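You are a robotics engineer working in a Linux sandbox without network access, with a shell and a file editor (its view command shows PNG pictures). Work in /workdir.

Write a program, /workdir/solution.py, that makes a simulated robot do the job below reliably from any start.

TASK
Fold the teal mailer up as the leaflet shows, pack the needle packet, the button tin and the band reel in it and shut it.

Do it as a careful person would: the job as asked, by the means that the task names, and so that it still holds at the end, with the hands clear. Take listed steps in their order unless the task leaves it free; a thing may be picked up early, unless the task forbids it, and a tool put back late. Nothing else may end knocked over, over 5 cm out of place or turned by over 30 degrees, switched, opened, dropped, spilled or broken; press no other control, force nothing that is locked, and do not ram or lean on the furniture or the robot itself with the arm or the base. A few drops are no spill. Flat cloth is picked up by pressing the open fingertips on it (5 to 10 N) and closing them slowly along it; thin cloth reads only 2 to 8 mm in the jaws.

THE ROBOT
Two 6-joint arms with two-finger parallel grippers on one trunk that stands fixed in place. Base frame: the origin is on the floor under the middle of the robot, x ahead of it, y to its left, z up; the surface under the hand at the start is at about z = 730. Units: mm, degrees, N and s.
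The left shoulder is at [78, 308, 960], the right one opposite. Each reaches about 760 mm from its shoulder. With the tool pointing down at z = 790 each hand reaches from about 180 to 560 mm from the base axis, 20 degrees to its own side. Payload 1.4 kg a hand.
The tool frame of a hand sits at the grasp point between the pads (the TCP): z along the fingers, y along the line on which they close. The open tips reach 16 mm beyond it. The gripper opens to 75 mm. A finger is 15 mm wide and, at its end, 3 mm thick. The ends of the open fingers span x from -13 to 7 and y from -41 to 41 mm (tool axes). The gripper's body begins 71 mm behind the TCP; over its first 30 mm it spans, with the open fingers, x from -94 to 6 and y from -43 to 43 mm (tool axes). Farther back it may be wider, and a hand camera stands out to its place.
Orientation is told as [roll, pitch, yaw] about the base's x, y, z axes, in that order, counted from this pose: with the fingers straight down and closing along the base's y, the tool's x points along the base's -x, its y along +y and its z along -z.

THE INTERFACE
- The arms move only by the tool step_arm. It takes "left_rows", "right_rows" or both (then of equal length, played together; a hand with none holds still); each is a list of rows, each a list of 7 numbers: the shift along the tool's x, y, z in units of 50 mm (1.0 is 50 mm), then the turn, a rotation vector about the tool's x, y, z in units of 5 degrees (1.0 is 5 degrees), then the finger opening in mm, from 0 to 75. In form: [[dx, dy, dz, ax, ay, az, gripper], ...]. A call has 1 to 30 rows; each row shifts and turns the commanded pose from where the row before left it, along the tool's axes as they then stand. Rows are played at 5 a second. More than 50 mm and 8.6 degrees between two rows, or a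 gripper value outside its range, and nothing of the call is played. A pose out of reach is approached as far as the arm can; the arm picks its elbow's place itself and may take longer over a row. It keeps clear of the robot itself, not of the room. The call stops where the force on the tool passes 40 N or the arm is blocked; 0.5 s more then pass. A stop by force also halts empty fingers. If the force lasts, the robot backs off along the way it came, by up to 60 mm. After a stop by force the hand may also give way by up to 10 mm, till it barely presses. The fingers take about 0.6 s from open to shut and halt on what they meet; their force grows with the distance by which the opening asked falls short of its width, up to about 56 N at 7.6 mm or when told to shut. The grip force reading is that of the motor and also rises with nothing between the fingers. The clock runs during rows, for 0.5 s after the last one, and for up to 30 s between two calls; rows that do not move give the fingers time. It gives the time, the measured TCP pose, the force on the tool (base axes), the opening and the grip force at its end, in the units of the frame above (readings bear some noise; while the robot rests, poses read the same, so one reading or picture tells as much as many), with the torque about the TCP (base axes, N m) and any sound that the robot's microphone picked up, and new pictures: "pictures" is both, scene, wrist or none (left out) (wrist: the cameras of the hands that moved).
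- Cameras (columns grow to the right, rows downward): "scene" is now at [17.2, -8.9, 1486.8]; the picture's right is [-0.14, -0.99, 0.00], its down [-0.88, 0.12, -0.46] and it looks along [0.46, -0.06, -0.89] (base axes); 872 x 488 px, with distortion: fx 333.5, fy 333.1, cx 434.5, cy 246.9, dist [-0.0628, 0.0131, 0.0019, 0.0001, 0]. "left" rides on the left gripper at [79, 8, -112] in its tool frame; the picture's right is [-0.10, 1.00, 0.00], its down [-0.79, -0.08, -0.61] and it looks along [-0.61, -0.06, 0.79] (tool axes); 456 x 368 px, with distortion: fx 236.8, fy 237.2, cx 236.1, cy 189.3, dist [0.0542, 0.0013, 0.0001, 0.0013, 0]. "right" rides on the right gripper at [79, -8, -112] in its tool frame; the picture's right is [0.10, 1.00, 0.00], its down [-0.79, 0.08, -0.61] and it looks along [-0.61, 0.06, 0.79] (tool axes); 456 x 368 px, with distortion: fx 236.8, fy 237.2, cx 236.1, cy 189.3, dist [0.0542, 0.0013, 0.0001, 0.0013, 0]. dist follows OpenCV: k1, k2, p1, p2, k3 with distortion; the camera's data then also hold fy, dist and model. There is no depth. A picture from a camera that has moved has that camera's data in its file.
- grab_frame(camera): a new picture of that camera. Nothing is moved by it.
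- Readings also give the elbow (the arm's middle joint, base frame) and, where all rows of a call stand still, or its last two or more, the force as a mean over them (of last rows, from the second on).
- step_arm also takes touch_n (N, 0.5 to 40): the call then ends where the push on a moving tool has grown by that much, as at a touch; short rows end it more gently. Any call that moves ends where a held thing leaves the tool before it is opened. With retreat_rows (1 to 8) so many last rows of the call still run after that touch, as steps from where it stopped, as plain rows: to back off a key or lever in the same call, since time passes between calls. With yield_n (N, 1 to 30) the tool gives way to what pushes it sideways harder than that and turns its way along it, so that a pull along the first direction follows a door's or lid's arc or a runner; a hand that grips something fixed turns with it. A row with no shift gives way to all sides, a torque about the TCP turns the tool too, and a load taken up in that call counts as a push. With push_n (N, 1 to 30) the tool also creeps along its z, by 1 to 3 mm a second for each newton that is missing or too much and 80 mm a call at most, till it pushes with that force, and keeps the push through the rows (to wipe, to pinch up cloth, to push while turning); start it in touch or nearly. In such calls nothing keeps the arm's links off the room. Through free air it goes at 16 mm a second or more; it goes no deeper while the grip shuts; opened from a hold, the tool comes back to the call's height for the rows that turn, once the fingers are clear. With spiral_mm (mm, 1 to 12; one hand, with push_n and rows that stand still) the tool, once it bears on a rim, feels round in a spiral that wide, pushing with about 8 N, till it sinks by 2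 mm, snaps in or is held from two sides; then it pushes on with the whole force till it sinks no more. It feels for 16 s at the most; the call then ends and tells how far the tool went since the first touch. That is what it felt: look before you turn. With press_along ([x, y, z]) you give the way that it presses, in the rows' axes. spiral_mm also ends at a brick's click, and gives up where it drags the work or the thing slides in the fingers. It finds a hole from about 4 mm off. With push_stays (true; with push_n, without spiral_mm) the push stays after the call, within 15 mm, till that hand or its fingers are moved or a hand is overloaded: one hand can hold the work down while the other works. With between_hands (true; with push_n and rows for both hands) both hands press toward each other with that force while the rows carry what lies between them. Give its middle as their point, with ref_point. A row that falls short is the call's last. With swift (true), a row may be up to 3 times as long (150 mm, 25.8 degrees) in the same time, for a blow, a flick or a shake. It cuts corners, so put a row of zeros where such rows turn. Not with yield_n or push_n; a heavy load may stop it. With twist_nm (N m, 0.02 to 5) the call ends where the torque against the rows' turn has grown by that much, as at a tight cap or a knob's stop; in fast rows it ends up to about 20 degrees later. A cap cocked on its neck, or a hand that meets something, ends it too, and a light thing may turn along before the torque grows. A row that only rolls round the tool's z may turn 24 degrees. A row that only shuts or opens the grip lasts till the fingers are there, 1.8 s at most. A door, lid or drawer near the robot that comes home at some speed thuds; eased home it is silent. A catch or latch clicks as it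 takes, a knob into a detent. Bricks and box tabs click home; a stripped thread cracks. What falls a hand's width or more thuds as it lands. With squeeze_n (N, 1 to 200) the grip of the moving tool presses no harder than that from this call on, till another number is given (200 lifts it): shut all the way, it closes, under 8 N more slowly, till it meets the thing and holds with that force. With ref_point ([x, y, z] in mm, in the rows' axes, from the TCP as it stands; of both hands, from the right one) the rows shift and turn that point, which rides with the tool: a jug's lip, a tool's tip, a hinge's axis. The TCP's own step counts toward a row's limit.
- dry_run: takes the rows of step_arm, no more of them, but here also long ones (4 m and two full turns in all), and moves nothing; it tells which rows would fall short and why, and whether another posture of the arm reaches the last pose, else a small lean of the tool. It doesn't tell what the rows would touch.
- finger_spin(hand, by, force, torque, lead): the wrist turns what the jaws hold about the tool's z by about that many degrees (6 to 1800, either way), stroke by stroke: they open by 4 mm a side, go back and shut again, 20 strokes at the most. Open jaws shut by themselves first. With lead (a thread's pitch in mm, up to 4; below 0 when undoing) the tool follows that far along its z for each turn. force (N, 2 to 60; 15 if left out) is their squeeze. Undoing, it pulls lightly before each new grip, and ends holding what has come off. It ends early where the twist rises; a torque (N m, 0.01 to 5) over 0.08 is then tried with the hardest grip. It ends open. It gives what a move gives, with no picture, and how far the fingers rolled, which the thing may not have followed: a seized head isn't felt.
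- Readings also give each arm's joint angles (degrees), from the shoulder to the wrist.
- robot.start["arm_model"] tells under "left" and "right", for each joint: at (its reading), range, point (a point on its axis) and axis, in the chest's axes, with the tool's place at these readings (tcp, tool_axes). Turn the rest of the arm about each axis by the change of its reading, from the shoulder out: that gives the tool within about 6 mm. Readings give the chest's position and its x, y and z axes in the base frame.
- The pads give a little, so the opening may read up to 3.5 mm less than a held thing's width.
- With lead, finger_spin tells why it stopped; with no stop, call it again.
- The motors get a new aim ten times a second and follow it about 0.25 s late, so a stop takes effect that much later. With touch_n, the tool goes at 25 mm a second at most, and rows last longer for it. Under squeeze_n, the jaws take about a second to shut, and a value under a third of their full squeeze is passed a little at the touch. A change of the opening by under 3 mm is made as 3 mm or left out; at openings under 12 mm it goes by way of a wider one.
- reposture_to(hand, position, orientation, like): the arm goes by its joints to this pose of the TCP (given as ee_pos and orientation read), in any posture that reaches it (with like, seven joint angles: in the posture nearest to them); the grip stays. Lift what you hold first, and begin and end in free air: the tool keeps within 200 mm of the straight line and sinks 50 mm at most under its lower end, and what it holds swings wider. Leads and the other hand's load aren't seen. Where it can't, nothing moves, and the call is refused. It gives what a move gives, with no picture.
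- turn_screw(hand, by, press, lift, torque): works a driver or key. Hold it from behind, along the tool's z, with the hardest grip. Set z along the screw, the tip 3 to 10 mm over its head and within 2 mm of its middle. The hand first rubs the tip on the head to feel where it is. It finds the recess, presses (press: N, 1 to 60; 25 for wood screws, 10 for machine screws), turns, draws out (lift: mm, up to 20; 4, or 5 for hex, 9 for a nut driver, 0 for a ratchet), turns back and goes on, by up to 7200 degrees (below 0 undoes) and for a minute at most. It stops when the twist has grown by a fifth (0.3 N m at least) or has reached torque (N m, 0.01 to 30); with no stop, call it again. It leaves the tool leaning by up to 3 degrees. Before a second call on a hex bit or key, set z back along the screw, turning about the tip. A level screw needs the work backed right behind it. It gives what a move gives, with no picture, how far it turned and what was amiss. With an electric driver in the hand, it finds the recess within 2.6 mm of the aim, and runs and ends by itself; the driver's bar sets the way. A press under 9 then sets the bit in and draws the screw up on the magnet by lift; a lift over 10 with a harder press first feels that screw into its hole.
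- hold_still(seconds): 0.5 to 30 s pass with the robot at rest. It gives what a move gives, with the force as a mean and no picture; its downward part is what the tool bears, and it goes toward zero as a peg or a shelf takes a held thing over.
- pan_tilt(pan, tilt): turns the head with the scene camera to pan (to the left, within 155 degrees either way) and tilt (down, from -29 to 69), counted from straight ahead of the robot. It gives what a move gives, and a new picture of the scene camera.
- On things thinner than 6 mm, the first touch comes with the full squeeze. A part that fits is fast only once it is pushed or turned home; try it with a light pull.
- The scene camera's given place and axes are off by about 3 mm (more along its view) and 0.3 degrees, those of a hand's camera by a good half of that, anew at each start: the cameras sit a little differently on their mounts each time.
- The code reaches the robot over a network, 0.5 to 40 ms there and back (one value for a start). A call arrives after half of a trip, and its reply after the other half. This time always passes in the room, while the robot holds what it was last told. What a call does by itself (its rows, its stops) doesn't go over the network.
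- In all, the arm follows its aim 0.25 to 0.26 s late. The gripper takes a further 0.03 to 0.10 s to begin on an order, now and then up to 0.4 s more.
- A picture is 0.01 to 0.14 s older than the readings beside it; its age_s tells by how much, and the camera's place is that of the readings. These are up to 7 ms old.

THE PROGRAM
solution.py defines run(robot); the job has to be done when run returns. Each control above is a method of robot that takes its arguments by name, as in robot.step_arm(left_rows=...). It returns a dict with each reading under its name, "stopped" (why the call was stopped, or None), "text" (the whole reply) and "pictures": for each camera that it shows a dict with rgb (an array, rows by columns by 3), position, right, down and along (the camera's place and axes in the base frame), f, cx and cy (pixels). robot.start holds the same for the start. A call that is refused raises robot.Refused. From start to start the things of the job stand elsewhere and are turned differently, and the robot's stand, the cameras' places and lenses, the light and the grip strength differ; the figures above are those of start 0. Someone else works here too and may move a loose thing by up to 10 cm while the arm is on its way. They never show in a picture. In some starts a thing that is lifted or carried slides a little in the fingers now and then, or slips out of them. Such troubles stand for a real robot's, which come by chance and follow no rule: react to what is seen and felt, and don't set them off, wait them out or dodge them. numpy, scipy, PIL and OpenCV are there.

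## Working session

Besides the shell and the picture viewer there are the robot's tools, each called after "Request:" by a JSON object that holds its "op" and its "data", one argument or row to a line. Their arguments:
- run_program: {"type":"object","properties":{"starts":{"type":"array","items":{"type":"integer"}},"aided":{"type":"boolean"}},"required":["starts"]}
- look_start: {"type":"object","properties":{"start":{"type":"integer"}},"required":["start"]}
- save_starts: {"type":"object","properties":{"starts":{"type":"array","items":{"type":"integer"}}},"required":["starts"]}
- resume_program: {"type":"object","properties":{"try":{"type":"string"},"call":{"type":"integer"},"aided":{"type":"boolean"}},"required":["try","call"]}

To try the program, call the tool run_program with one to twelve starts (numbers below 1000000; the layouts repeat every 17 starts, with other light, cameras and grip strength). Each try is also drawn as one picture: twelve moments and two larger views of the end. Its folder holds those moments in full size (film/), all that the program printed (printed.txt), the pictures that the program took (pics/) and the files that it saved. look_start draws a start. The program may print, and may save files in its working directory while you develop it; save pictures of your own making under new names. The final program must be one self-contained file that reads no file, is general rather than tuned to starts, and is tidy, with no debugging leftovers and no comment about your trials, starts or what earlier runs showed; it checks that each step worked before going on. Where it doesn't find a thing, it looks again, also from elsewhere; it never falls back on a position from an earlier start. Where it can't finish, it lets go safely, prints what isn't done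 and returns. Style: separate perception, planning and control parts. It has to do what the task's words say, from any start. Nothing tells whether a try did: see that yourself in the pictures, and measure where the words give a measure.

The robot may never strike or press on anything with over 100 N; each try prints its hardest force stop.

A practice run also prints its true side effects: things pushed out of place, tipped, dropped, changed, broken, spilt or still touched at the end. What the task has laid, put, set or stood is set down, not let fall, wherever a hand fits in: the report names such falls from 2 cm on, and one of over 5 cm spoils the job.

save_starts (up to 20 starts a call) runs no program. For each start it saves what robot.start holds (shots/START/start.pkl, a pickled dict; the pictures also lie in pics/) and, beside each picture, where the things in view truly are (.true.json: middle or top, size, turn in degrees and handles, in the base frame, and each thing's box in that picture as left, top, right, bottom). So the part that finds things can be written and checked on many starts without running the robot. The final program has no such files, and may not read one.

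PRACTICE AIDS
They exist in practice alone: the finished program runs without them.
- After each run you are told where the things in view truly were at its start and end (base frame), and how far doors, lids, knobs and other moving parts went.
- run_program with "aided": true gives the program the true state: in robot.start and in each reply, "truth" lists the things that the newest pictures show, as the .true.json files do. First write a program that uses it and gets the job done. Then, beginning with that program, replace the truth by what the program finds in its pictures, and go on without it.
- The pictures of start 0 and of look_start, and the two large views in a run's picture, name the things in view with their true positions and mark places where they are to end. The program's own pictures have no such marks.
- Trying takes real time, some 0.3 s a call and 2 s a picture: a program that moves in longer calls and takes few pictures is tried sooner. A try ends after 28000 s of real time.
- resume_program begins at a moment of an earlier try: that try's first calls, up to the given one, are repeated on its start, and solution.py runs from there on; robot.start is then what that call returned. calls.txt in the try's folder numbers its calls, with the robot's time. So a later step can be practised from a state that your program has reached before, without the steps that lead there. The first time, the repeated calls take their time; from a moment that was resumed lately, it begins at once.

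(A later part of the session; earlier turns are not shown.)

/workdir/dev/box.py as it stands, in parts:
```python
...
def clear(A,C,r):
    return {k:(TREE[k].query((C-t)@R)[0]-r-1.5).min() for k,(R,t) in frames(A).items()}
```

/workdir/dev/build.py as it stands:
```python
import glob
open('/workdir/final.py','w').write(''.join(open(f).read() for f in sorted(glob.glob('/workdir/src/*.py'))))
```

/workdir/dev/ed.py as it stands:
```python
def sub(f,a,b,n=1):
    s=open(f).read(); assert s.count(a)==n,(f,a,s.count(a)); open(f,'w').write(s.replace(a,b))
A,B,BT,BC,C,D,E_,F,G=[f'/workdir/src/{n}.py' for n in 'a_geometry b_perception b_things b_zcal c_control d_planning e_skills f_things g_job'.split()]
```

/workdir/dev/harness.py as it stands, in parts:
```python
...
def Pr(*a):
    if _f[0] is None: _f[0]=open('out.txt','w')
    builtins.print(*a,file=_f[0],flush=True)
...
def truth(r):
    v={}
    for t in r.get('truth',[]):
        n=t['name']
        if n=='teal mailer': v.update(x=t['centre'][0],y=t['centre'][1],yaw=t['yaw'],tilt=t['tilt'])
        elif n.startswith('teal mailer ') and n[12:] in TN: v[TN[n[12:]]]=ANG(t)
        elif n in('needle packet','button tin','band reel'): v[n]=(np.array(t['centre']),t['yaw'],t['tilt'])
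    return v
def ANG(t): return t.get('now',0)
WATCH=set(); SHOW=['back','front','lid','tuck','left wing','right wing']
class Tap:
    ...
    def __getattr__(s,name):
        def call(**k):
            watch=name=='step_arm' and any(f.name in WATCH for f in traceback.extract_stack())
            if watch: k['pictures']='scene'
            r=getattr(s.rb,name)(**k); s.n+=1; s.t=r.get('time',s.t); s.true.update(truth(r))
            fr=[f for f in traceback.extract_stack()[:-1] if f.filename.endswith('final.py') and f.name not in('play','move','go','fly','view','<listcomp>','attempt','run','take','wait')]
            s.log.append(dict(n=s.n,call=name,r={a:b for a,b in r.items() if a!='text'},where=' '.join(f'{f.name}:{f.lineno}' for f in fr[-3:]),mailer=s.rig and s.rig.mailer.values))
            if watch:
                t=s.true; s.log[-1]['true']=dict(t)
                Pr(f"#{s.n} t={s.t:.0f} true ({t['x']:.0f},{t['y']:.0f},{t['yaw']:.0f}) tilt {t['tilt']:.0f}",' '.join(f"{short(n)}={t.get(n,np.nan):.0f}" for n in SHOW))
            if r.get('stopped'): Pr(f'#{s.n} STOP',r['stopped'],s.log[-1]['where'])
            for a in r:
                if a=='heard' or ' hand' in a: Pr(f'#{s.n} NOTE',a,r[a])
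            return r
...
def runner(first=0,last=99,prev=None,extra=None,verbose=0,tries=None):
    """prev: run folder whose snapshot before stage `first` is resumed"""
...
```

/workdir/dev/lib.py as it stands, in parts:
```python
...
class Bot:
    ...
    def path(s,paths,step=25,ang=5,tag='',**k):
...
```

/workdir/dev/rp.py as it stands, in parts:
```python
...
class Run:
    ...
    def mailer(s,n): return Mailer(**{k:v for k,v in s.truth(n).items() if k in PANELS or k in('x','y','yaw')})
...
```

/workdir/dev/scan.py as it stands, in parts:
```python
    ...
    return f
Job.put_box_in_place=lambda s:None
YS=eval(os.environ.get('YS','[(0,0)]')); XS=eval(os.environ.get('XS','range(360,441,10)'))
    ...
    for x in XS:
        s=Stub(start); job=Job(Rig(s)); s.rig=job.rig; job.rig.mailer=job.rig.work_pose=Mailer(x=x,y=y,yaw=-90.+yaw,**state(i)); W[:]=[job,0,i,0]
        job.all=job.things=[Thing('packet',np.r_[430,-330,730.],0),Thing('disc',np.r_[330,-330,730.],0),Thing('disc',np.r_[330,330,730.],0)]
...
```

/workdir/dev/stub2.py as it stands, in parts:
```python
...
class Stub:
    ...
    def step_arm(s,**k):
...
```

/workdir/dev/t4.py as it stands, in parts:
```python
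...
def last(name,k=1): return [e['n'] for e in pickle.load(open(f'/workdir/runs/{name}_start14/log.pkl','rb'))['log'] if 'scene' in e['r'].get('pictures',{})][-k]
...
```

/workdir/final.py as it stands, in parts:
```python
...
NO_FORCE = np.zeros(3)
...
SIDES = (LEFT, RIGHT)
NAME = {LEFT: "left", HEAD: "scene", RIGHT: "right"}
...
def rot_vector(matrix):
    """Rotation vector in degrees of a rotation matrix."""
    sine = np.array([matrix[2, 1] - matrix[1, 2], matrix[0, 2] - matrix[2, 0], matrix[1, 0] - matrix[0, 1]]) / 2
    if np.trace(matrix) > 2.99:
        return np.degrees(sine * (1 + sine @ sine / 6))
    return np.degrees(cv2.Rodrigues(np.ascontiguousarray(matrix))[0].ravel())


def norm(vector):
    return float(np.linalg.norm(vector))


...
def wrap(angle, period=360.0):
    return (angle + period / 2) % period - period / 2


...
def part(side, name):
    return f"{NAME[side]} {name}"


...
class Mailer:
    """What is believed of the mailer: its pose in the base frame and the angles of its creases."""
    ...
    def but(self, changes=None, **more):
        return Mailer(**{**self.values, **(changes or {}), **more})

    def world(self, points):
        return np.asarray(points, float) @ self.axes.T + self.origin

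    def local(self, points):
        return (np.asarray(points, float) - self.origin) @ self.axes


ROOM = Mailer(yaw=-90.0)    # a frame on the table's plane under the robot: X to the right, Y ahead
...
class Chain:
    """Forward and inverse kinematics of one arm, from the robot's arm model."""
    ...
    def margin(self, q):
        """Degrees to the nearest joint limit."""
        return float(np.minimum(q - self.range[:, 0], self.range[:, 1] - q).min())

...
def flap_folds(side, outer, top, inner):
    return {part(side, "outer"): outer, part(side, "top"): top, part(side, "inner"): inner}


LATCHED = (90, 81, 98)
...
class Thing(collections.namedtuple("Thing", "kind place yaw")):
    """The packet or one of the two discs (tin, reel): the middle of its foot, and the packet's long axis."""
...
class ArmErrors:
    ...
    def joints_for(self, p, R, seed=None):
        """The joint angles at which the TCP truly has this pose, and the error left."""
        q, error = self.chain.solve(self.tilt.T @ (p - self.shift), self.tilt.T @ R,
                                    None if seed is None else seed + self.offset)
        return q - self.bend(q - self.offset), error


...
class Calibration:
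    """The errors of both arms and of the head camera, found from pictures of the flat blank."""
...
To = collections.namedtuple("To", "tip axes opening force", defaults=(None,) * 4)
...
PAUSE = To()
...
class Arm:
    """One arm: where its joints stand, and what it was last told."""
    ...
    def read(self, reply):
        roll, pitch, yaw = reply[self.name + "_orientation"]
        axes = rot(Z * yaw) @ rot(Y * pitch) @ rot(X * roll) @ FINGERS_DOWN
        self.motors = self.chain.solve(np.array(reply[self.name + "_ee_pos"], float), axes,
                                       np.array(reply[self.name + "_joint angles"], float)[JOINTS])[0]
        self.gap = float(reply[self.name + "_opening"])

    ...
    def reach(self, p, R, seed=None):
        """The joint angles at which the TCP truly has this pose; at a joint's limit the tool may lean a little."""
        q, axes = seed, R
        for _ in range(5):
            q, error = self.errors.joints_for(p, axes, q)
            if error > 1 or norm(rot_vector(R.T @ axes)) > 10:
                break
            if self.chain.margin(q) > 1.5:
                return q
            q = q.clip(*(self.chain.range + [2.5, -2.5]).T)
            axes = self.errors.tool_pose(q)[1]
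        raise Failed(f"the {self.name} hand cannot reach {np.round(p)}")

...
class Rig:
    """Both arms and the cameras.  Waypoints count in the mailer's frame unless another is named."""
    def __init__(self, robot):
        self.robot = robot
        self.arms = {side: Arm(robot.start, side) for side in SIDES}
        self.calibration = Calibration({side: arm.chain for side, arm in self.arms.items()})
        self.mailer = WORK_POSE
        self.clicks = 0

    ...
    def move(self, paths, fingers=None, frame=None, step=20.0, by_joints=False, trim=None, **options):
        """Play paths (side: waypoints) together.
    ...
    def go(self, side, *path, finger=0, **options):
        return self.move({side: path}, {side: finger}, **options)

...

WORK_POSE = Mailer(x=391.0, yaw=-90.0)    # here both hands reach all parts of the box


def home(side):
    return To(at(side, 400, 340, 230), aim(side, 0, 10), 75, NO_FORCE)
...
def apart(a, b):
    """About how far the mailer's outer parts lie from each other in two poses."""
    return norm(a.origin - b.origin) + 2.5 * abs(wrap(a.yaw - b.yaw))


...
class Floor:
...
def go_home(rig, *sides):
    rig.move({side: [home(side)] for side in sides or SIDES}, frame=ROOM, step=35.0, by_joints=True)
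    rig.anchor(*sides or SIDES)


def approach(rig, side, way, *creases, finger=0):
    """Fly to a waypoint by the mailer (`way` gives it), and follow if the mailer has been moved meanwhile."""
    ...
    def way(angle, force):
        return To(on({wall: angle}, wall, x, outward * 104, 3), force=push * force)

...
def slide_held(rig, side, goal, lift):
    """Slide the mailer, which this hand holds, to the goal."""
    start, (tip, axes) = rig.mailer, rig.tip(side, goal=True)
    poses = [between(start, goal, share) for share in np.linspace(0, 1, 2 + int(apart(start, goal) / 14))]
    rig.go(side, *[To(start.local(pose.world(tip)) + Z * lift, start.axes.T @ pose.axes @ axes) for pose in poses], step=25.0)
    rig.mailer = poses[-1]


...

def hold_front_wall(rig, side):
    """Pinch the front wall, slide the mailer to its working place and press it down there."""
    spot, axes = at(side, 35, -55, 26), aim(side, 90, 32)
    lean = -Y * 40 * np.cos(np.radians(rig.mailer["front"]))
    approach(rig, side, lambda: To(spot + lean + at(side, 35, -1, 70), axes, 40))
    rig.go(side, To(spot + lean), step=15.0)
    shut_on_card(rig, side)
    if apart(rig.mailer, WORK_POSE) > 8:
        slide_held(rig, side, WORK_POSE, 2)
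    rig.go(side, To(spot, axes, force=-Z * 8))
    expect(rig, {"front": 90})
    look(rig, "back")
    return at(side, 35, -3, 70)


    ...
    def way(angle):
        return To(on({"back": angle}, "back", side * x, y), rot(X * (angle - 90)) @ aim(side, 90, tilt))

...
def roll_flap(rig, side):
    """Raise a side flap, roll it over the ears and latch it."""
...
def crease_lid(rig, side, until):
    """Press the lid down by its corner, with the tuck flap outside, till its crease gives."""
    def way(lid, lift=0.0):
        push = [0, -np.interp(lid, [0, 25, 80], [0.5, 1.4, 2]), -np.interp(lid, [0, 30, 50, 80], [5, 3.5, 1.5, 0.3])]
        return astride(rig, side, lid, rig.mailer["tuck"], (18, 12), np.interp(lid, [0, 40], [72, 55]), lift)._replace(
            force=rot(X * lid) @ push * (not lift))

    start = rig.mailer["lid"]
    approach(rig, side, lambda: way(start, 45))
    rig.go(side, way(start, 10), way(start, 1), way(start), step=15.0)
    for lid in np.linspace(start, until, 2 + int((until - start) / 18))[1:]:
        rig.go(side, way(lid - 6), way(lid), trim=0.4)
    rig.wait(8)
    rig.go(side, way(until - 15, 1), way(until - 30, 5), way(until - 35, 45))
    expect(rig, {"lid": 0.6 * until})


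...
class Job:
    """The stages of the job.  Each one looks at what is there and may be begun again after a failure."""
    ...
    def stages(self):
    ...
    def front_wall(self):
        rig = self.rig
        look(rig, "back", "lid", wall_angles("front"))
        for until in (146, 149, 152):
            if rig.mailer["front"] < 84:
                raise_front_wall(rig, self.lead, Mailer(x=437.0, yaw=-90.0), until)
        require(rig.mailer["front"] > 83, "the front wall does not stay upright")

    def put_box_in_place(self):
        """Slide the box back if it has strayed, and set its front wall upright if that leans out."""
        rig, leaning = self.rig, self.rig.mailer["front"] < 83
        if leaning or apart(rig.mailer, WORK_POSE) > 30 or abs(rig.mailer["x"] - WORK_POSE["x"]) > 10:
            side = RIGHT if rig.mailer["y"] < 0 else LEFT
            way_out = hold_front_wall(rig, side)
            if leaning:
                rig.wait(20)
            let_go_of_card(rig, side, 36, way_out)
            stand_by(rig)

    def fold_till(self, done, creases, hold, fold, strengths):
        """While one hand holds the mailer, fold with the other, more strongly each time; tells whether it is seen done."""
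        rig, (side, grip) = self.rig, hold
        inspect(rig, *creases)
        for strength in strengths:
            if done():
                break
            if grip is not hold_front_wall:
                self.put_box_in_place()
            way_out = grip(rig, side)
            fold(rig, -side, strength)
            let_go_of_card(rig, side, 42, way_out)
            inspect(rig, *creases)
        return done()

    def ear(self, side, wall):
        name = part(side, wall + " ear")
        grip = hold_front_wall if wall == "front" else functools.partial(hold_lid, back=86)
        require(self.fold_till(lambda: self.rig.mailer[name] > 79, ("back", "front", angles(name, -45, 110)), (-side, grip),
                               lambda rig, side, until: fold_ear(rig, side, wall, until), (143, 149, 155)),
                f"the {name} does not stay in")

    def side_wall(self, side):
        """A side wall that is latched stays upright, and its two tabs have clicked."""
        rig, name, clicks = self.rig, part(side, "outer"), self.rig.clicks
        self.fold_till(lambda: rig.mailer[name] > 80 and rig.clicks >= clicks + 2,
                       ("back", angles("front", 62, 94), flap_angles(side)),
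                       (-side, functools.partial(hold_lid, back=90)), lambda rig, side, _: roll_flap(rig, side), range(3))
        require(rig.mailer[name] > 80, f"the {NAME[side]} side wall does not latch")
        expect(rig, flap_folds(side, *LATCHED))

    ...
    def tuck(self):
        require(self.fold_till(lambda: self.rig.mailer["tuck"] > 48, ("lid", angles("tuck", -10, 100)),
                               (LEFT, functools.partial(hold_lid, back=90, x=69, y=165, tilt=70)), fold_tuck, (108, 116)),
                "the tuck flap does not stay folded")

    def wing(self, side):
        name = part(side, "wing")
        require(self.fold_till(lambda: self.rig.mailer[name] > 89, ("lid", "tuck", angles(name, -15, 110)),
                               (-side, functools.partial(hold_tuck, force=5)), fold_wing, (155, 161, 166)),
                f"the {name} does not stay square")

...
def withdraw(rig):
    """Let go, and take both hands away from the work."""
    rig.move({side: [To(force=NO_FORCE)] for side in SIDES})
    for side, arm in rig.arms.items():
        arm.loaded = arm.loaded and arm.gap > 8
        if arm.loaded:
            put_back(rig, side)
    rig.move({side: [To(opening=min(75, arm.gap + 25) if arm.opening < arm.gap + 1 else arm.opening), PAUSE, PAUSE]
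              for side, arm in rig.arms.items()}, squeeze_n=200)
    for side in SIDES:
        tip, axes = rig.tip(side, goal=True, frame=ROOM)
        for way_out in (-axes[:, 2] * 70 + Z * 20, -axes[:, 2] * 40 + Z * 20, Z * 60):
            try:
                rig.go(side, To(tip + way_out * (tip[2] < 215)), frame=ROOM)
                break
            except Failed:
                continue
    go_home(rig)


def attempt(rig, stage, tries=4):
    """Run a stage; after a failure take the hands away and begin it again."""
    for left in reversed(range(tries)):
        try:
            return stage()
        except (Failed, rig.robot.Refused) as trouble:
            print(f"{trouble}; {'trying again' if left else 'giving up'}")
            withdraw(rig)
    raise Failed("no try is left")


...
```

```bash
cd /workdir; cat > dev/cals.py <<'E'
import sys,glob,pickle; sys.path.insert(0,'/workdir')
import final as F, numpy as np
out={}
for d in sorted(glob.glob('runs/07[6-9]*/snaps.pkl')+glob.glob('runs/08*/snaps.pkl')):
    sn=pickle.load(open(d,'rb'))
    if 2 in sn:
        j=pickle.loads(sn[2][1]); out[int(d.split('start')[1].split('/')[0])]=j.rig.calibration.values
pickle.dump(out,open('/tmp/cals.pkl','wb'))
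np.set_printoptions(precision=1,suppress=True,linewidth=200)
V=np.array(list(out.values())); print(len(V)); A=np.vstack([V[:,:18],V[:,18:36]]); print(A.mean(0)[:12]); print(A.std(0)[:12]); print(A.min(0)[:12]); print(A.max(0)[:12]); print(out[209][18:30], out[219][:12])
s=pickle.load(open('shots/3/start.pkl','rb')); print(F.Chain(s,1).range.T, F.Chain(s,-1).range.T)
E
python3 dev/cals.py
cat > dev/scan2.py <<'E'
"""per stage and box x: worst joint margins (signed by joint), reach failures over real calibrations"""
import sys; sys.argv,ARG=sys.argv[:1],sys.argv[1:]
exec(open('/workdir/dev/stub2.py').read().split("FOOT=")[0])
Rig.play=pl
CALS=pickle.load(open('/tmp/cals.pkl','rb'))
start=pickle.load(open('/workdir/shots/3/start.pkl','rb'))
def state(i):
    f={'front':88,'back':85}
    for k,(w,s) in enumerate([(w,s) for w in('front','back') for s in SIDES]): f[part(s,w+' ear')]=86 if i>4+k else -25
    for k,s in enumerate(SIDES):
        if i>8+k: f.update(flap_folds(s,*LATCHED)); f['back']=90
        if i>12+k: f[part(s,'wing')]=91
    if i>11: f['tuck']=63
    return f
Job.put_box_in_place=lambda s,*a:None
F.slide_held=lambda *a:None
reach=Arm.reach; REQ=[]
def reach2(s,p,R,seed=None):
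    q,e=s.errors.joints_for(p,R,seed); REQ.append((s.side,p,R,q,traceback.extract_stack(limit=8)))
    try: return reach(s,p,R,seed)
    except Failed: return q
Arm.reach=reach2
XS=eval(os.environ.get('XS','range(370,421,10)'))
chains={h:Chain(start,h) for h in SIDES}
ERR=[Calibration(chains,v).arms for v in CALS.values()]
probe={h:Arm(start,h) for h in SIDES}
for i in map(int,ARG):
    for x in XS:
        s=Stub(start); job=Job(Rig(s)); s.rig=job.rig; job.rig.mailer=Mailer(x=x,y=0,yaw=-90.,**state(i)); W[:]=[job,0,i,0]
        job.all=job.things=[Thing('packet',np.r_[430,-330,730.],0),Thing('disc',np.r_[330,-330,730.],0),Thing('disc',np.r_[330,330,730.],0)]
        go_home(job.rig); REQ.clear()
        try: job.stages()[i][1]()
        except Exception as e: print('  exc',e)
        # only the requests near a limit
        near=[r for r in REQ if chains[r[0]].margin(r[3])<9 or r[3][2]<25]
        near=near[::max(1,len(near)//25)]
        bad={}
        for k,arms in enumerate(ERR):
            for h,p,R,q,tb in near:
                probe[h].errors=arms[h]
                try: reach(probe[h],p,R,q)
                except Failed:
                    f=[f for f in tb if f.filename.endswith('final.py') and f.name not in('go','fly','move','steps','reach','<dictcomp>')][-1]
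                    m=np.minimum(q-chains[h].range[:,0],chains[h].range[:,1]-q); j=m.argmin()
                    bad.setdefault(f'{f.name}:{f.lineno} {NAME[h][0]}'+(f' j{j}={q[j]:.0f}' if m[j]<9 else f' elbow{q[2]:.0f}'),set()).add(k)
        n=len(set().union(*bad.values())) if bad else 0
        print(i,x,f'fail {n}/{len(ERR)}',' | '.join(f'{k}:{len(v)}' for k,v in sorted(bad.items(),key=lambda kv:-len(kv[1]))[:2]),flush=True)
E
(XS="range(370,411,10)" python3 dev/scan2.py 4 5 6 7 8 9 > /tmp/s1.txt 2>&1 &  XS="range(360,411,10)" python3 dev/scan2.py 10 11 12 13 14 > /tmp/s2.txt 2>&1; wait); cat /tmp/s1.txt /tmp/s2.txt | grep -v "fail 0/"
```

```text
19
[-0.1  0.   0.   0.1 -0.5  0.3 -0.9  0.2 -0.2 -0.  -1.1  0. ]
[0.3 0.3 0.4 2.6 1.3 2.2 1.6 1.2 0.7 0.2 0.3 0. ]
[-0.8 -0.7 -0.6 -4.5 -3.2 -4.3 -4.1 -2.2 -1.7 -0.4 -1.9 -0. ]
[ 0.5  0.8  0.7  6.7  1.8  4.6  2.5  2.7  2.   0.7 -0.2  0.1]
[-0.5  0.1 -0.6  6.7 -1.   1.5 -0.3  1.3 -0.6  0.  -0.8 -0. ] [ 0.4  0.2  0.7 -4.5  0.5  0.3  1.3  0.3 -0.6 -0.2 -1.2 -0. ]
[[-148.  -88.    2.  -88.    2. -118.]
 [ 173.  118.  175.   88.  178.  118.]] [[-148.  -88.    2.  -88.    2. -118.]
 [ 173.  118.  175.   88.  178.  118.]]
4 370 fail 8/19 fold_ear:1591 l j2=172:8 | fold_ear:1591 l j2=171:5
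4 380 fail 1/19 fold_ear:1591 l j2=169:1 | fold_ear:1591 l j2=170:1
5 370 fail 6/19 fold_ear:1591 r j2=172:6 | fold_ear:1591 r j2=171:5
5 380 fail 1/19 fold_ear:1591 r j2=169:1 | fold_ear:1591 r j2=170:1
5 390 fail 1/19 fold_ear:1591 r j2=167:1 | fold_ear:1591 r j2=168:1
11 360 fail 1/19 fold_tuck:1721 r j3=-88:1 | fold_tuck:1721 r j3=-87:1
11 370 fail 2/19 fold_tuck:1721 r j3=-89:2 | fold_tuck:1721 r j3=-88:1
11 380 fail 1/19 fold_tuck:1721 r j3=-87:1
11 390 fail 1/19 fold_tuck:1721 r j3=-86:1 | fold_tuck:1721 r j3=-88:1
11 400 fail 1/19 fold_tuck:1721 r j3=-85:1
14 400 fail 2/19 approach:1296 l j4=11:2
14 410 fail 19/19 crease_lid:1777 l j2=-21:19 | crease_lid:1777 l j2=-29:19
```

```bash
cd /workdir; cat > dev/items.py <<'E'
import sys,pickle,glob; sys.path.insert(0,'/workdir/dev'); sys.path.insert(0,'/workdir')
import harness as H, final as F, numpy as np
np.set_printoptions(precision=0,suppress=True,linewidth=200)
for d in sorted(sum([glob.glob(f'runs/{p}*/log.pkl') for p in sys.argv[1:]],[])):
    L=pickle.load(open(d,'rb'))['log']; t={}; last={}; fm=(0,'')
    for e in L:
        u=H.truth(e['r']); t.update(u)
        for n in('needle packet','button tin','band reel'):
            if n in u and 'x' in u: last[n]=(F.Mailer(x=u['x'],y=u['y'],yaw=u['yaw']).local(u[n][0]),F.wrap(u[n][1]-u['yaw'],180),u[n][2])
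        for h in('left','right'):
            f=np.linalg.norm(e['r'].get(h+'_wrist_force',[0]))
            if f>fm[0]: fm=(f,e['where'].split()[-1].split(':')[0] if e['where'] else '')
    print(d.split('/')[1],' '.join(f"{n.split()[1][0]}{v[0]} t{v[2]:.0f}"+(f" y{v[1]:.0f}" if n[0]=='n' else '') for n,v in last.items()),f'Fmax {fm[0]:.0f} {fm[1]}')
E
python3 dev/items.py 077 079
```

```text
077_start131 p[-1.  3. 11.] t0 y-88 t[-45.  13.  11.] t0 r[44. 17. 11.] t0 Fmax 28 raise_front_wall
077_start149 p[ 1.  4. 11.] t0 y-88 t[-45.  17.  11.] t0 r[46. 16. 11.] t0 Fmax 26 press_wall_over
077_start168 p[ 0.  3. 11.] t0 y-90 t[-43.  16.  11.] t0 r[45. 15. 11.] t0 Fmax 28 press_wall_over
077_start186 p[ 3.  5. 11.] t0 y89 t[-41.  14.  11.] t0 r[49. 16. 11.] t0 Fmax 27 work_under_edge
077_start21 p[ 0.  1. 11.] t0 y-90 t[-44.  14.  11.] t0 r[48. 16. 11.] t0 Fmax 27 work_under_edge
077_start76 p[423.  83.   8.] t0 y51 t[-317.  -48.    8.] t0 r[360. 190.   8.] t0 Fmax 27 swing_lid
077_start95 p[-0.  5. 11.] t0 y-88 t[-44.  13.  11.] t0 r[45. 15. 11.] t0 Fmax 28 sweep
079_start204 p[ 1.  2. 11.] t0 y-89 t[-43.  14.  11.] t0 r[45. 16. 11.] t0 Fmax 27 sweep
079_start205 p[ 2.  7. 11.] t0 y-90 t[-42.  14.  11.] t0 r[46. 17. 11.] t0 Fmax 27 work_under_edge
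079_start206 p[ 2.  2. 11.] t0 y-90 t[-43.  16.  11.] t0 r[48. 19. 11.] t0 Fmax 28 press_down
079_start207 p[ 0.  5. 11.] t0 y-90 t[-43.  15.  11.] t0 r[47. 16. 11.] t0 Fmax 26 sweep
079_start209 p[317. 166.   8.] t0 y87 t[-321.  -59.    8.] t0 r[281. -96.   8.] t0 Fmax 25 sweep
079_start211 p[ 0.  4. 11.] t0 y-89 t[-44.  14.  11.] t0 r[44. 16. 11.] t0 Fmax 30 press_wall_over
079_start213 p[-3.  1. 11.] t0 y-87 t[-47.  15.  11.] t0 r[41. 17. 11.] t0 Fmax 27 press_wall_over
079_start218 p[ 3.  2. 11.] t0 y89 t[-41.  18.  11.] t0 r[47. 17. 11.] t0 Fmax 28 press_wall_over
079_start219 p[-0.  7. 11.] t0 y-89 t[-45.  16.  11.] t0 r[45. 18. 11.] t0 Fmax 28 press_wall_over
```

```bash
cd /workdir; cat > dev/slides.py <<'E'
import sys,pickle,glob; sys.path.insert(0,'/workdir/dev'); sys.path.insert(0,'/workdir')
import harness as H, final as F, numpy as np
np.set_printoptions(precision=0,suppress=True,linewidth=200)
for d in sorted(sum([glob.glob(f'runs/{p}*/log.pkl') for p in sys.argv[1:]],[])):
    L=pickle.load(open(d,'rb'))['log']; out=[]
    for a,e in zip(L,L[1:]):
        if e['call']=='grab_frame' and e['where'].split()[-2:][0].startswith('pack') and 'look' in e['where'] and 'info' in a:
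            u=H.truth(e['r']); (h,(p,_,_,g)),=a['info'].items(); p=F.ROOM.world(p)
            for n in('needle packet','button tin','band reel'):
                if n in u and np.linalg.norm(u[n][0]-p)<40: out.append(f"{n.split()[1][0]}{u[n][0]-p} t{u[n][2]:.0f} g{g:.1f}")
    print(d.split('/')[1][4:],' '.join(out))
E
python3 dev/slides.py 076 077 079
```

```text
Traceback (most recent call last):
  File "/workdir/dev/slides.py", line 7, in <module>
    if e['call']=='grab_frame' and e['where'].split()[-2:][0].startswith('pack') and 'look' in e['where'] and 'info' in a:
                                   ~~~~~~~~~~~~~~~~~~~~~~~^^^
IndexError: list index out of range
```

```bash
cd /workdir; sed -i "s/e\['where'\].split()\[-2:\]\[0\].startswith('pack')/(e['where'].split()[-2:] or [''])[0].startswith('pack')/" dev/slides.py; python3 dev/slides.py 076 077 079
```

```text
start113 
start21 
start40 
start58 
start76 
start95 
start131 
start149 
start168 
start186 
start21 
start76 
start95 
start204 
start205 
start206 
start207 
start209 
start211 
start213 
start218 
start219 
```

```bash
cd /workdir; python3 - <<'E'
import sys,pickle; sys.path.insert(0,'/workdir/dev')
import harness as H
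L=pickle.load(open('runs/079_start204/log.pkl','rb'))['log']
k=[i for i,e in enumerate(L) if 'pick_up' in e['where']][-1]
for e in L[k:k+6]: print(e['n'],e['call'],e['where'],'info' in e,[t['name'] for t in e['r'].get('truth',[]) if 'teal' not in t['name']][:9])
E
```

```text
445 step_arm pack:2146 pack:1925 pick_up:1866 True ['needle packet', 'button tin', 'band reel', 'wing nut', 'frame riser', 'wing nut', 'frame riser', 'heddle block', 'wing nut']
446 step_arm pack:2146 pack:1926 carry:1879 True ['needle packet', 'button tin', 'band reel', 'wing nut', 'frame riser', 'wing nut', 'frame riser', 'heddle block', 'wing nut']
447 step_arm pack:2146 pack:1926 carry:1880 True ['needle packet', 'button tin', 'band reel', 'wing nut', 'frame riser', 'wing nut']
448 grab_frame pack:2146 pack:1927 look:1264 False ['needle packet', 'button tin', 'band reel', 'wing nut', 'frame riser', 'wing nut']
449 step_arm pack:2146 pack:1931 True ['needle packet', 'button tin', 'band reel']
450 step_arm pack:2146 pack:1933 True ['needle packet', 'button tin', 'band reel']
```

```bash
cd /workdir; sed -i "s/(e\['where'\].split()\[-2:\] or \[''\])\[0\].startswith('pack')/e['where'].count('pack:')==2/" dev/slides.py; python3 dev/slides.py 076 077 079 | grep g
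```

```text
(no output)
```

```bash
cd /workdir; python3 - <<'E'
import sys,pickle; sys.path.insert(0,'/workdir/dev')
import harness as H, final as F
L=pickle.load(open('runs/079_start204/log.pkl','rb'))['log']
for e in L:
    if 444<=e['n']<=453:
        u=H.truth(e['r']); print(e['n'],{k:v[0] for k,v in u.items() if ' ' in k and isinstance(v,tuple)},e.get('info'))
E
```

```text
444 {'needle packet': array([389.,   0., 741.]), 'button tin': array([402.,  44., 741.]), 'band reel': array([ 554., -313.,  738.])} {1: (array([311.5, 161. ,   1.5]), array([ 0.4, -2.6, -2.5]), array([-0.1, -0.3,  1.7]), 50.8)}
445 {'needle packet': array([389.,   0., 741.]), 'button tin': array([402.,  44., 741.]), 'band reel': array([ 552., -313.,  752.])} {1: (array([311.6, 159. ,  16.5]), array([ 0.4, -4.7, -5.5]), array([-0.1, -0.1,  1.9]), 50.8)}
446 {'needle packet': array([389.,   0., 741.]), 'button tin': array([402.,  44., 741.]), 'band reel': array([ 553., -313.,  752.])} {1: (array([311.8, 159.8,  16.7]), array([ 0.7, -3.9, -5.3]), array([-0.1, -0.1,  1.7]), 50.8)}
447 {'needle packet': array([388.,   5., 741.]), 'button tin': array([401.,  48., 741.]), 'band reel': array([ 364., -187.,  756.])} {1: (array([190.2, -26.4,  21.8]), array([ 0.2, -1.3, -0.2]), array([ 0.1,  0.3, -0.3]), 50.8)}
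448 {'needle packet': array([388.,   5., 741.]), 'button tin': array([401.,  48., 741.]), 'band reel': array([ 364., -187.,  756.])} None
449 {'needle packet': array([388.,   5., 741.]), 'button tin': array([401.,  48., 741.]), 'band reel': array([390., -43., 825.])} {1: (array([51.9,  1. , 89.7]), array([ 0.8,  0.1, -0.5]), array([-0. , -0.2,  0.4]), 50.8)}
450 {'needle packet': array([388.,   5., 741.]), 'button tin': array([401.,  48., 741.]), 'band reel': array([394., -42., 794.])} {1: (array([50.9,  5.7, 59.2]), array([-0.2, -0.1,  0.2]), array([ 0.1, -0.5,  0.7]), 50.8)}
451 {'needle packet': array([388.,   5., 741.]), 'button tin': array([401.,  48., 741.]), 'band reel': array([402., -39., 749.])} {1: (array([47.3, 13.3, 13.8]), array([ 2.3,  0.4, -1.3]), array([-0.4, -0. ,  0.4]), 50.8)}
452 {'needle packet': array([388.,   5., 741.]), 'button tin': array([401.,  48., 741.]), 'band reel': array([402., -39., 747.])} {1: (array([47.8, 13. , 11.5]), array([ 2.7,  0.1, -0.6]), array([-0.5,  0.4, -0.4]), 50.8)}
453 {'needle packet': array([388.,   5., 741.]), 'button tin': array([401.,  48., 741.]), 'band reel': array([403., -39., 741.])} {1: (array([190.5, -24.7, 125.7]), array([0.4, 0.3, 0.7]), array([-0.1, -0. , -0.2]), 57.8)}
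```

```bash
cd /workdir; cat > dev/slides.py <<'E'
import sys,pickle,glob; sys.path.insert(0,'/workdir/dev'); sys.path.insert(0,'/workdir')
import harness as H, final as F, numpy as np
np.set_printoptions(precision=0,suppress=True,linewidth=200)
for d in sorted(sum([glob.glob(f'runs/{p}*/log.pkl') for p in sys.argv[1:]],[])):
    L=pickle.load(open(d,'rb'))['log']; out=[]; ref=None; last=None
    for e in L:
        u=H.truth(e['r']); w=e['where']
        if 'x' in u:
            now=np.array([u['x'],u['y'],2*u['yaw']])
            if last is not None and any(k in w for k in('pack:','park:','go_home','take_stock')) and 'hold_front' not in w and 'put_box' not in w and np.abs(now-last).max()>2.5: out.append(f"#{e['n']}{w.split()[-1]} box{now-last}")
            last=now
        if 'info' in e and len(e['info'])==1 and any(k in w for k in('pack:','park:')):
            (h,(p,_,_,g)),=e['info'].items(); p=F.Mailer(**e['mailer']).world(p)
            near=[(n,u[n]) for n in('needle packet','button tin','band reel') if n in u and np.linalg.norm(u[n][0]-p)<30 and abs(g-{'n':35,'b':50}[n[0]])<3]
            if not near: ref=None; continue
            n,(c,yaw,tilt)=near[0]; dist=np.linalg.norm(c-p)
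            if ref is None: ref=dist
            if abs(dist-ref)>3: out.append(f"#{e['n']}{w.split()[-1]} {n} slid {dist-ref:.0f} t{tilt:.0f}"); ref=dist
    if out: print(d.split('/')[1],' '.join(out))
E
python3 dev/slides.py 076 077 079
```

```text
076_start113 #451carry:1846 band reel slid -3 t3
077_start149 #436carry:1877 box[-2. -6.  2.]
077_start168 #446pack:1932 box[3. 4. 0.] #448pack:1935 box[-3.  0. -2.]
077_start21 #397carry:1877 needle packet slid -3 t0
077_start95 #444carry:1877 needle packet slid -3 t2
079_start204 #447carry:1880 box[-1.  5.  0.]
079_start213 #469pack:1931 band reel slid -3 t14
079_start219 #511carry:1880 band reel slid -3 t1
```

```bash
cd /workdir/dev; cat > /tmp/e.py <<'E'
from ed import *
sub(D,'''WORK_POSE = Mailer(x=391.0, yaw=-90.0)    # here both hands reach all parts of the box
''','''WORK_POSE = Mailer(x=391.0, yaw=-90.0)
FAR_POSE = WORK_POSE.but(x=410.0)    # for the front ears, which would cramp the elbows
NEAR_POSE = WORK_POSE.but(x=378.0)    # for reaching over the upright lid
''')
sub(E_,'''def hold_front_wall(rig, side):
    """Pinch the front wall, slide the mailer to its working place and press it down there."""''','''def hold_front_wall(rig, side, place):
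    """Pinch the front wall, slide the mailer to this place and press it down there."""''')
sub(E_,'''    if apart(rig.mailer, WORK_POSE) > 8:
        slide_held(rig, side, WORK_POSE, 2)''','''    if apart(rig.mailer, place) > 8:
        slide_held(rig, side, place, 2)''')
sub(G,'def put_box_in_place(self):','def put_box_in_place(self, place=WORK_POSE):')
sub(G,'''apart(rig.mailer, WORK_POSE) > 30 or abs(rig.mailer["x"] - WORK_POSE["x"]) > 10:''','''apart(rig.mailer, place) > 30 or abs(rig.mailer["x"] - place["x"]) > 10:''')
sub(G,'way_out = hold_front_wall(rig, side)','way_out = hold_front_wall(rig, side, place)')
sub(G,'''    def fold_till(self, done, creases, hold, fold, strengths):''','''    def fold_till(self, done, creases, hold, fold, strengths, place=WORK_POSE):''')
sub(G,'''            if grip is not hold_front_wall:
                self.put_box_in_place()''','''            if place:
                self.put_box_in_place(place)''')
sub(G,'''        grip = hold_front_wall if wall == "front" else functools.partial(hold_lid, back=86)
''','''        grip, place = {"front": (functools.partial(hold_front_wall, place=FAR_POSE), None),
                       "back": (functools.partial(hold_lid, back=86), WORK_POSE)}[wall]
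''')
sub(G,'(143, 149, 155)),','(143, 149, 155), place),')
sub(G,'''                self.put_box_in_place()
                crease_lid''','''                self.put_box_in_place(NEAR_POSE)
                crease_lid''')
sub(G,'def attempt(rig, stage, tries=4):','def attempt(rig, stage, tries=6):')
sub(C,'norm(rot_vector(R.T @ axes)) > 10:','norm(rot_vector(R.T @ axes)) > 15:')
sub(E_,'approach(rig, side, lambda: way(start, 45))','approach(rig, side, lambda: way(start, 36))')
sub(G,'''    rig.move({side: [To(force=NO_FORCE)] for side in SIDES})
    for side, arm in rig.arms.items():''','''    rig.move({side: [To(force=NO_FORCE), *[PAUSE] * 5] for side in SIDES})
    for side, arm in rig.arms.items():''')
# fault injection
sub('/workdir/dev/harness.py','''            r=getattr(s.rb,name)(**k); s.n+=1;''','''            if name=='step_arm' and FAULTS:
                src=' '.join(f'{f.name}:{f.line}' for f in traceback.extract_stack() if f.filename.endswith('final.py'))
                for F_ in FAULTS:
                    if all(w in src for w in F_[0].split('&')):
                        F_[1]-=1
                        if F_[1]==0:
                            h=[x for x in('left','right') if s.rig.arms[-1 if x=='left' else 1].opening<1 and (x+'_rows' in k or len(F_)>2)][0]
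                            s.rb.step_arm(**{h+'_rows':[[0]*6+[75]]*8}); s.rb.step_arm(**{h+'_rows':[[0]*6+[0]]*2}); s.n+=2; Pr(f'#{s.n} FAULT',F_[0],h)
            r=getattr(s.rb,name)(**k); s.n+=1;''')
sub('/workdir/dev/harness.py','WATCH=set();','FAULTS=[]; WATCH=set();')
E
python3 - < /tmp/e.py; cd ..; python3 dev/build.py; python3 dev/stub2.py 0 14 8 3 2>&1 | tail -30; XS="range(360,401,10)" python3 dev/scan2.py 11 14; XS="(365,378)" python3 dev/scan.py 14; grep "== 10" runs/079*/out.txt | sed 's/pack.*from//'
```

```text
8 435 885; 3 418 858; 
take_by_tuck:1453 approach:1298 l:left wing=4@10/22s3
<lambda>:2114 fold_ear:1593 l:leaflet=-17@6/7s8 r:leaflet=-17@6/7s8
<lambda>:2114 fold_ear:1595 l:leaflet=-10@0/2s8 r:leaflet=-10@0/2s8
fold_till:2104 fold_tuck:1723 r:joint=2@0/2s8
put_box_in_place:2092 stand_by:1533 l:tuck=5@0/10s8 l:left wing=2@0/10s3
11 360 fail 0/19 
11 370 fail 0/19 
11 380 fail 0/19 
11 390 fail 0/19 
11 400 fail 0/19 
14 360 fail 0/19 
14 370 fail 0/19 
14 380 fail 0/19 
14 390 fail 0/19 
14 400 fail 0/19 
runs/079_start204/out.txt:== 10  #391 t=773
runs/079_start205/out.txt:== 10  #445 t=843
runs/079_start206/out.txt:== 10  #386 t=734
runs/079_start207/out.txt:== 10  #407 t=774
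runs/079_start211/out.txt:== 10  #398 t=758
runs/079_start213/out.txt:== 10  #400 t=773
runs/079_start218/out.txt:== 10  #405 t=804
runs/079_start219/out.txt:== 10  #454 t=856Traceback (most recent call last):
  File "/workdir/dev/scan.py", line 31, in <module>
    try: job.stages()[i][1](); out.append(f"{x}:j{M['j']:.0f} b{M['b']:.0f} l{M['l']:.0f}")
         ~~~~~~~~~~~~~~~~~~^^
  File "/workdir/final.py", line 2175, in shut
    self.put_box_in_place(NEAR_POSE)
    ~~~~~~~~~~~~~~~~~~~~~^^^^^^^^^^^
TypeError: <lambda>() takes 1 positional argument but 2 were given
```

```bash
cd /workdir; sed -i 's/Job.put_box_in_place=lambda s:None/Job.put_box_in_place=lambda s,*a:None/; s/job.rig.mailer=job.rig.work_pose=/job.rig.mailer=/' dev/scan.py; XS="(362,370,382,392)" python3 dev/scan.py 11 12 13 14; ALL=1 python3 dev/stub2.py 14 14 8 3 2>&1 | grep -E "hold_front|put_box"
```

```text
11 (0, 0) 362:j3 b43 l463 | 370:j2 b51 l471 | 382:j2 b51 l482 | 392:j2 b56 l492
12 (0, 0) 362:j9 b49 l545 | 370:j11 b57 l553 | 382:j14 b68 l565 | 392:j16 b78 l575
13 (0, 0) 362:j9 b49 l545 | 370:j11 b56 l553 | 382:j14 b68 l565 | 392:j16 b78 l575
14 (0, 0) 362:j9 b70 l576 | 370:j9 b77 l584 | 382:j9 b88 l596 | 392:j9 b97 l606
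put_box_in_place:2088 hold_front_wall:1548 l:tuck=2@5/6s8
hold_front_wall:1549 shut_on_card:1316 l:front=-3@0/1s8 l:tuck=1@0/1s8
hold_front_wall:1551 slide_held:1465 l:front=-3@0/2s8
put_box_in_place:2088 hold_front_wall:1552 l:front=-3@0/6s8 l:tuck=2@5/6s8
put_box_in_place:2091 let_go_of_card:1323 l:front=-3@0/6s8 l:tuck=2@0/6s8
put_box_in_place:2091 let_go_of_card:1324 l:tuck=2@0/7s8
put_box_in_place:2092 stand_by:1533 l:tuck=5@0/10s8 l:left wing=2@0/10s3
```

```bash
cd /workdir/dev; cat > /tmp/e.py <<'E'
from ed import *
sub(D,'''WORK_POSE = Mailer(x=391.0, yaw=-90.0)
FAR_POSE = WORK_POSE.but(x=410.0)    # for the front ears, which would cramp the elbows
NEAR_POSE = WORK_POSE.but(x=378.0)    # for reaching over the upright lid
''','''# Between which distances ahead of the robot the arms reach well for each kind of work on the box.
REACH = {"front wall": (427, 447), "front ears": (402, 418), "sides": (381, 401), "tuck": (374, 386), "lid": (363, 398)}


def work_pose(work):
    return Mailer(x=float(np.mean(REACH[work])), yaw=-90.0)


def well_placed(mailer, work):
    return REACH[work][0] <= mailer["x"] <= REACH[work][1] and apart(mailer, work_pose(work).but(x=mailer["x"])) < 26
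''')
sub(C,'self.mailer = WORK_POSE','self.mailer = Mailer(x=400.0, yaw=-90.0)')
sub(E_,'''def hold_front_wall(rig, side, place):
    """Pinch the front wall, slide the mailer to this place and press it down there."""''','''def hold_front_wall(rig, side, work):
    """Pinch the front wall, slide the mailer to its place for this work and press it down there."""''')
sub(E_,'''    if apart(rig.mailer, place) > 8:
        slide_held(rig, side, place, 2)''','''    if apart(rig.mailer, work_pose(work)) > 5:
        slide_held(rig, side, work_pose(work), 2)''')
sub(G,'def put_box_in_place(self, place=WORK_POSE):','def put_box_in_place(self, work):')
sub(G,'''apart(rig.mailer, place) > 30 or abs(rig.mailer["x"] - place["x"]) > 10:''','''not well_placed(rig.mailer, work):''')
sub(G,'way_out = hold_front_wall(rig, side, place)','way_out = hold_front_wall(rig, side, work)')
sub(G,'''hold, fold, strengths, place=WORK_POSE):''','''hold, fold, strengths, work):''')
sub(G,'''            if place:
                self.put_box_in_place(place)''','''            if work:
                self.put_box_in_place(work)''')
sub(G,'''        grip, place = {"front": (functools.partial(hold_front_wall, place=FAR_POSE), None),
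                       "back": (functools.partial(hold_lid, back=86), WORK_POSE)}[wall]
''','''        grip, work = {"front": (functools.partial(hold_front_wall, work="front ears"), None),
                      "back": (functools.partial(hold_lid, back=86), "sides")}[wall]
''')
sub(G,'(143, 149, 155), place),','(143, 149, 155), work),')
sub(G,'self.put_box_in_place(NEAR_POSE)','self.put_box_in_place("lid")')
sub(G,'self.put_box_in_place()','self.put_box_in_place("sides")')
sub(G,'roll_flap(rig, side), range(3))','roll_flap(rig, side), range(3), "sides")')
sub(G,'fold_tuck, (108, 116)),','fold_tuck, (108, 116), "tuck"),')
sub(G,'fold_wing, (155, 161, 166)),','fold_wing, (155, 161, 166), "lid"),')
sub(G,'Mailer(x=437.0, yaw=-90.0)','work_pose("front wall")')
E
python3 - < /tmp/e.py; cd ..; python3 dev/build.py; python3 dev/stub2.py 0 14 8 3 2>&1 | tail -30
cat > solution.py <<'E'
import sys; sys.path.insert(0,'/workdir/dev')
from harness import *
FAULTS += [['pack:rig.go(side, To(gate + Z',1],['pack:rig.go(side, To(above + (entry',2],['pack:rig.go(side, To(above + (entry',3],['carry:rig.fly',3]]
run=runner(10,10,prev='079_start204')
E
python3 -c "import solution"
```

```text
8 435 885; 3 418 858; 
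take_by_tuck:1460 approach:1305 l:left wing=4@10/22s3
<lambda>:2121 fold_ear:1600 l:leaflet=-17@6/7s8 r:leaflet=-17@6/7s8
<lambda>:2121 fold_ear:1602 l:leaflet=-10@0/2s8 r:leaflet=-10@0/2s8
fold_till:2111 fold_tuck:1730 r:joint=2@1/2s8
fold_till:2111 fold_tuck:1733 r:joint=4@0/9s8
```

Request:
{"op": "resume_program", "data": {
  "try": "runs/079_start204",
  "call": 391,
  "aided": true
}}

```text
start 204: the program ran to its end; ended at 969 s after 111 calls; force stops 0; side effects: order tin was dropped, not set down; order reel was dropped, not set down; button tin was let fall 8 cm into its place; band reel was let fall 7 cm into its place; picture: runs/080_start204/film.png
truly, at the start (base frame, mm): teal mailer middle [361.0, -40.0, 731.0], turned -114.0 degrees; needle packet middle [279.0, -385.0, 738.0], turned 75.0 degrees; teal mailer inside top [364.0, -41.0, 733.0], turned -114.0 degrees; button tin middle [325.0, 289.0, 738.0], turned -62.0 degrees; band reel middle [420.0, -286.0, 738.0], turned 69.0 degrees; teal mailer front wall middle [283.0, -4.0, 731.0], turned to 0.0 degrees (shut 90.0, open 0.0); teal mailer left front ear middle [331.0, 99.0, 731.0], turned to -0.0 degrees (shut 90.0, open 0.0); teal mailer right inner wall middle [280.0, -216.0, 731.0], turned to 0.0 degrees (shut 90.0, open 0.0); teal mailer right wall top middle [295.0, -185.0, 731.0], turned to 0.0 degrees (shut 90.0, open 0.0); teal mailer right outer wall middle [309.0, -153.0, 731.0], turned to -0.0 degrees (shut 90.0, open 0.0); teal mailer left outer wall middle [412.0, 74.0, 731.0], turned to -0.0 degrees (shut 90.0, open 0.0); teal mailer right back ear middle [390.0, -178.0, 731.0], turned to 0.0 degrees (shut 90.0, open 0.0); teal mailer right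 front ear middle [237.0, -108.0, 731.0], turned to -0.0 degrees (shut 90.0, open 0.0); teal mailer left wall top middle [427.0, 106.0, 731.0], turned to 0.0 degrees (shut 90.0, open 0.0); teal mailer left inner wall middle [441.0, 137.0, 731.0], turned to 0.0 degrees (shut 90.0, open 0.0); teal mailer right lid wing middle [472.0, -205.0, 731.0], turned to 0.0 degrees (shut 90.0, open 0.0)
truly, at the end (base frame, mm): teal mailer middle [388.0, 6.0, 731.0], turned -90.0 degrees; needle packet middle [393.0, 3.0, 741.0], turned -179.0 degrees; teal mailer inside top [392.0, 6.0, 733.0], turned -90.0 degrees; button tin middle [392.0, 52.0, 741.0], turned -149.0 degrees; band reel middle [392.0, -44.0, 741.0], turned 157.0 degrees; wing nut middle [335.0, 466.0, 739.0], turned 16.0 degrees; frame riser middle [265.0, 466.0, 737.0], turned 90.0 degrees; wing nut middle [335.0, 524.0, 739.0], turned 4.0 degrees; frame riser middle [265.0, 524.0, 737.0], turned 90.0 degrees; heddle block middle [425.0, 565.0, 751.0], turned -84.0 degrees; wing nut middle [335.0, 582.0, 739.0], turned -8.0 degrees; frame riser middle [265.0, 582.0, 737.0], turned 90.0 degrees; wound shuttle middle [510.0, 555.0, 739.0], turned -93.0 degrees; heddle block middle [425.0, 630.0, 751.0], turned -96.0 degrees; teal mailer left lid wing middle [443.0, 111.0, 847.0], turned to 0.1 degrees (shut 90.0, open 0.0); teal mailer right lid wing middle [442.0, -100.0, 847.0], turned to 1.2 degrees (shut 90.0, open 0.0)
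truly, parts that move: teal mailer front wall turns from 90 (shut) to 0 (open) degrees: 0 at the start, 0 to 149.9 on the way, 90.3 at the end; teal mailer left front ear turns from 90 (shut) to 0 (open) degrees: -0 at the start, -30.3 to 146.2 on the way, 89.5 at the end; teal mailer right inner wall turns from 90 (shut) to 0 (open) degrees: 0 at the start, 0 to 109.7 on the way, 98.7 at the end; teal mailer right wall top turns from 90 (shut) to 0 (open) degrees: 0 at the start, -0.7 to 98.3 on the way, 80.6 at the end; teal mailer right outer wall turns from 90 (shut) to 0 (open) degrees: -0 at the start, -3 to 90.4 on the way, 89.6 at the end; teal mailer left outer wall turns from 90 (shut) to 0 (open) degrees: -0 at the start, -0.3 to 90.4 on the way, 89.6 at the end; teal mailer right back ear turns from 90 (shut) to 0 (open) degrees: 0 at the start, -23.4 to 142 on the way, 89.5 at the end; teal mailer right front ear turns from 90 (shut) to 0 (open) degrees: -0 at the start, -30.3 to 146.2 on the way, 89.5 at the end
the packet is not in the hand; trying again
the disc is not in the hand; trying again
the disc is not in the hand; trying again
the disc is not in the hand; trying again
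```

```bash
cd /workdir; cut -c1-170 runs/080_start204/out.txt
```

```text
== 10 pack the needle packet, the button tin and the band reel from #391 t=0
#393 take_stock (379,-0,-91) d(2,-1,1) things packet[387. -90.   8.] tin[-288.  -61.    8.] reel[308. 183.   8.] 
#396 approach (380,-0,-91) d(3,-1,1) 
#401 hold_front_wall (392,-1,-90) d(3,-2,-0) B=90/90
#414 pack (393,-1,-90) d(4,-2,-0) 
#416 FAULT pack:rig.go(side, To(gate + Z right
#417 >>> the packet is not in the hand; trying again
#424 take_stock (393,-1,-90) d(4,-2,-0) things packet[190. -30.   8.] tin[-289.  -69.    8.] reel[312. 162.   8.] 
#434 pack (393,-1,-90) d(4,-2,0) 
#441 take_stock (393,-1,-90) d(4,-2,-0) things packet[ 0.  1. 11.] tin[-290.  -68.    8.] reel[312. 162.   8.] 
#451 FAULT carry:rig.fly left
#452 >>> the disc is not in the hand; trying again
#459 take_stock (393,-1,-90) d(4,-2,-0) things packet[ 0.  1. 11.] tin[-289.  -65.    8.] reel[312. 162.   8.] 
#469 pack (393,-1,-90) d(4,-2,-0) 
#472 FAULT pack:rig.go(side, To(above + (entry left
#473 >>> the disc is not in the hand; trying again
#480 take_stock (393,-1,-90) d(4,-2,-0) things packet[ 0.  1. 11.] tin[-49.   0.  11.] reel[312. 162.   8.] 
#490 pack (392,4,-90) d(4,-2,0) 
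#493 FAULT pack:rig.go(side, To(above + (entry right
#494 >>> the disc is not in the hand; trying again
#501 take_stock (391,4,-90) d(3,-2,0) things packet[ 1.  2. 11.] tin[-48.   1.  11.] reel[48.  1. 11.] 
== end #502 t=969
```

```bash
cd /workdir; python3 - <<'E'
import sys; sys.path.insert(0,'dev')
from ed import *
sub('/workdir/dev/harness.py',"""(x+'_rows' in k or len(F_)>2)][0]""","""(x+'_rows' in k or 'other' in F_)][0]; up=[[0,0,-.7,0,0,0,0]]*2*('high' in F_)""")
sub('/workdir/dev/harness.py',"""{h+'_rows':[[0]*6+[75]]*8}); s.rb.step_arm(**{h+'_rows':[[0]*6+[0]]*2})""","""{h+'_rows':up+[[0]*7]*len(up)+[[0]*6+[75]]*8}); s.rb.step_arm(**{h+'_rows':[[0]*6+[0]]*4+[[0,0,.7,0,0,0,0]]*len(up)})""")
E
cat > solution.py <<'E'
import sys; sys.path.insert(0,'/workdir/dev')
from harness import *
FAULTS += [['pack:rig.go(side, To(gate + Z',1,'high'],['pack:rig.go(side, To(gate + Z',3,'high'],['pack:rig.go(side, To(gate + Z',5,'high']]
run=runner(10,10,prev='079_start204')
E
python3 -c "import solution"
```

```text
(no output)
```

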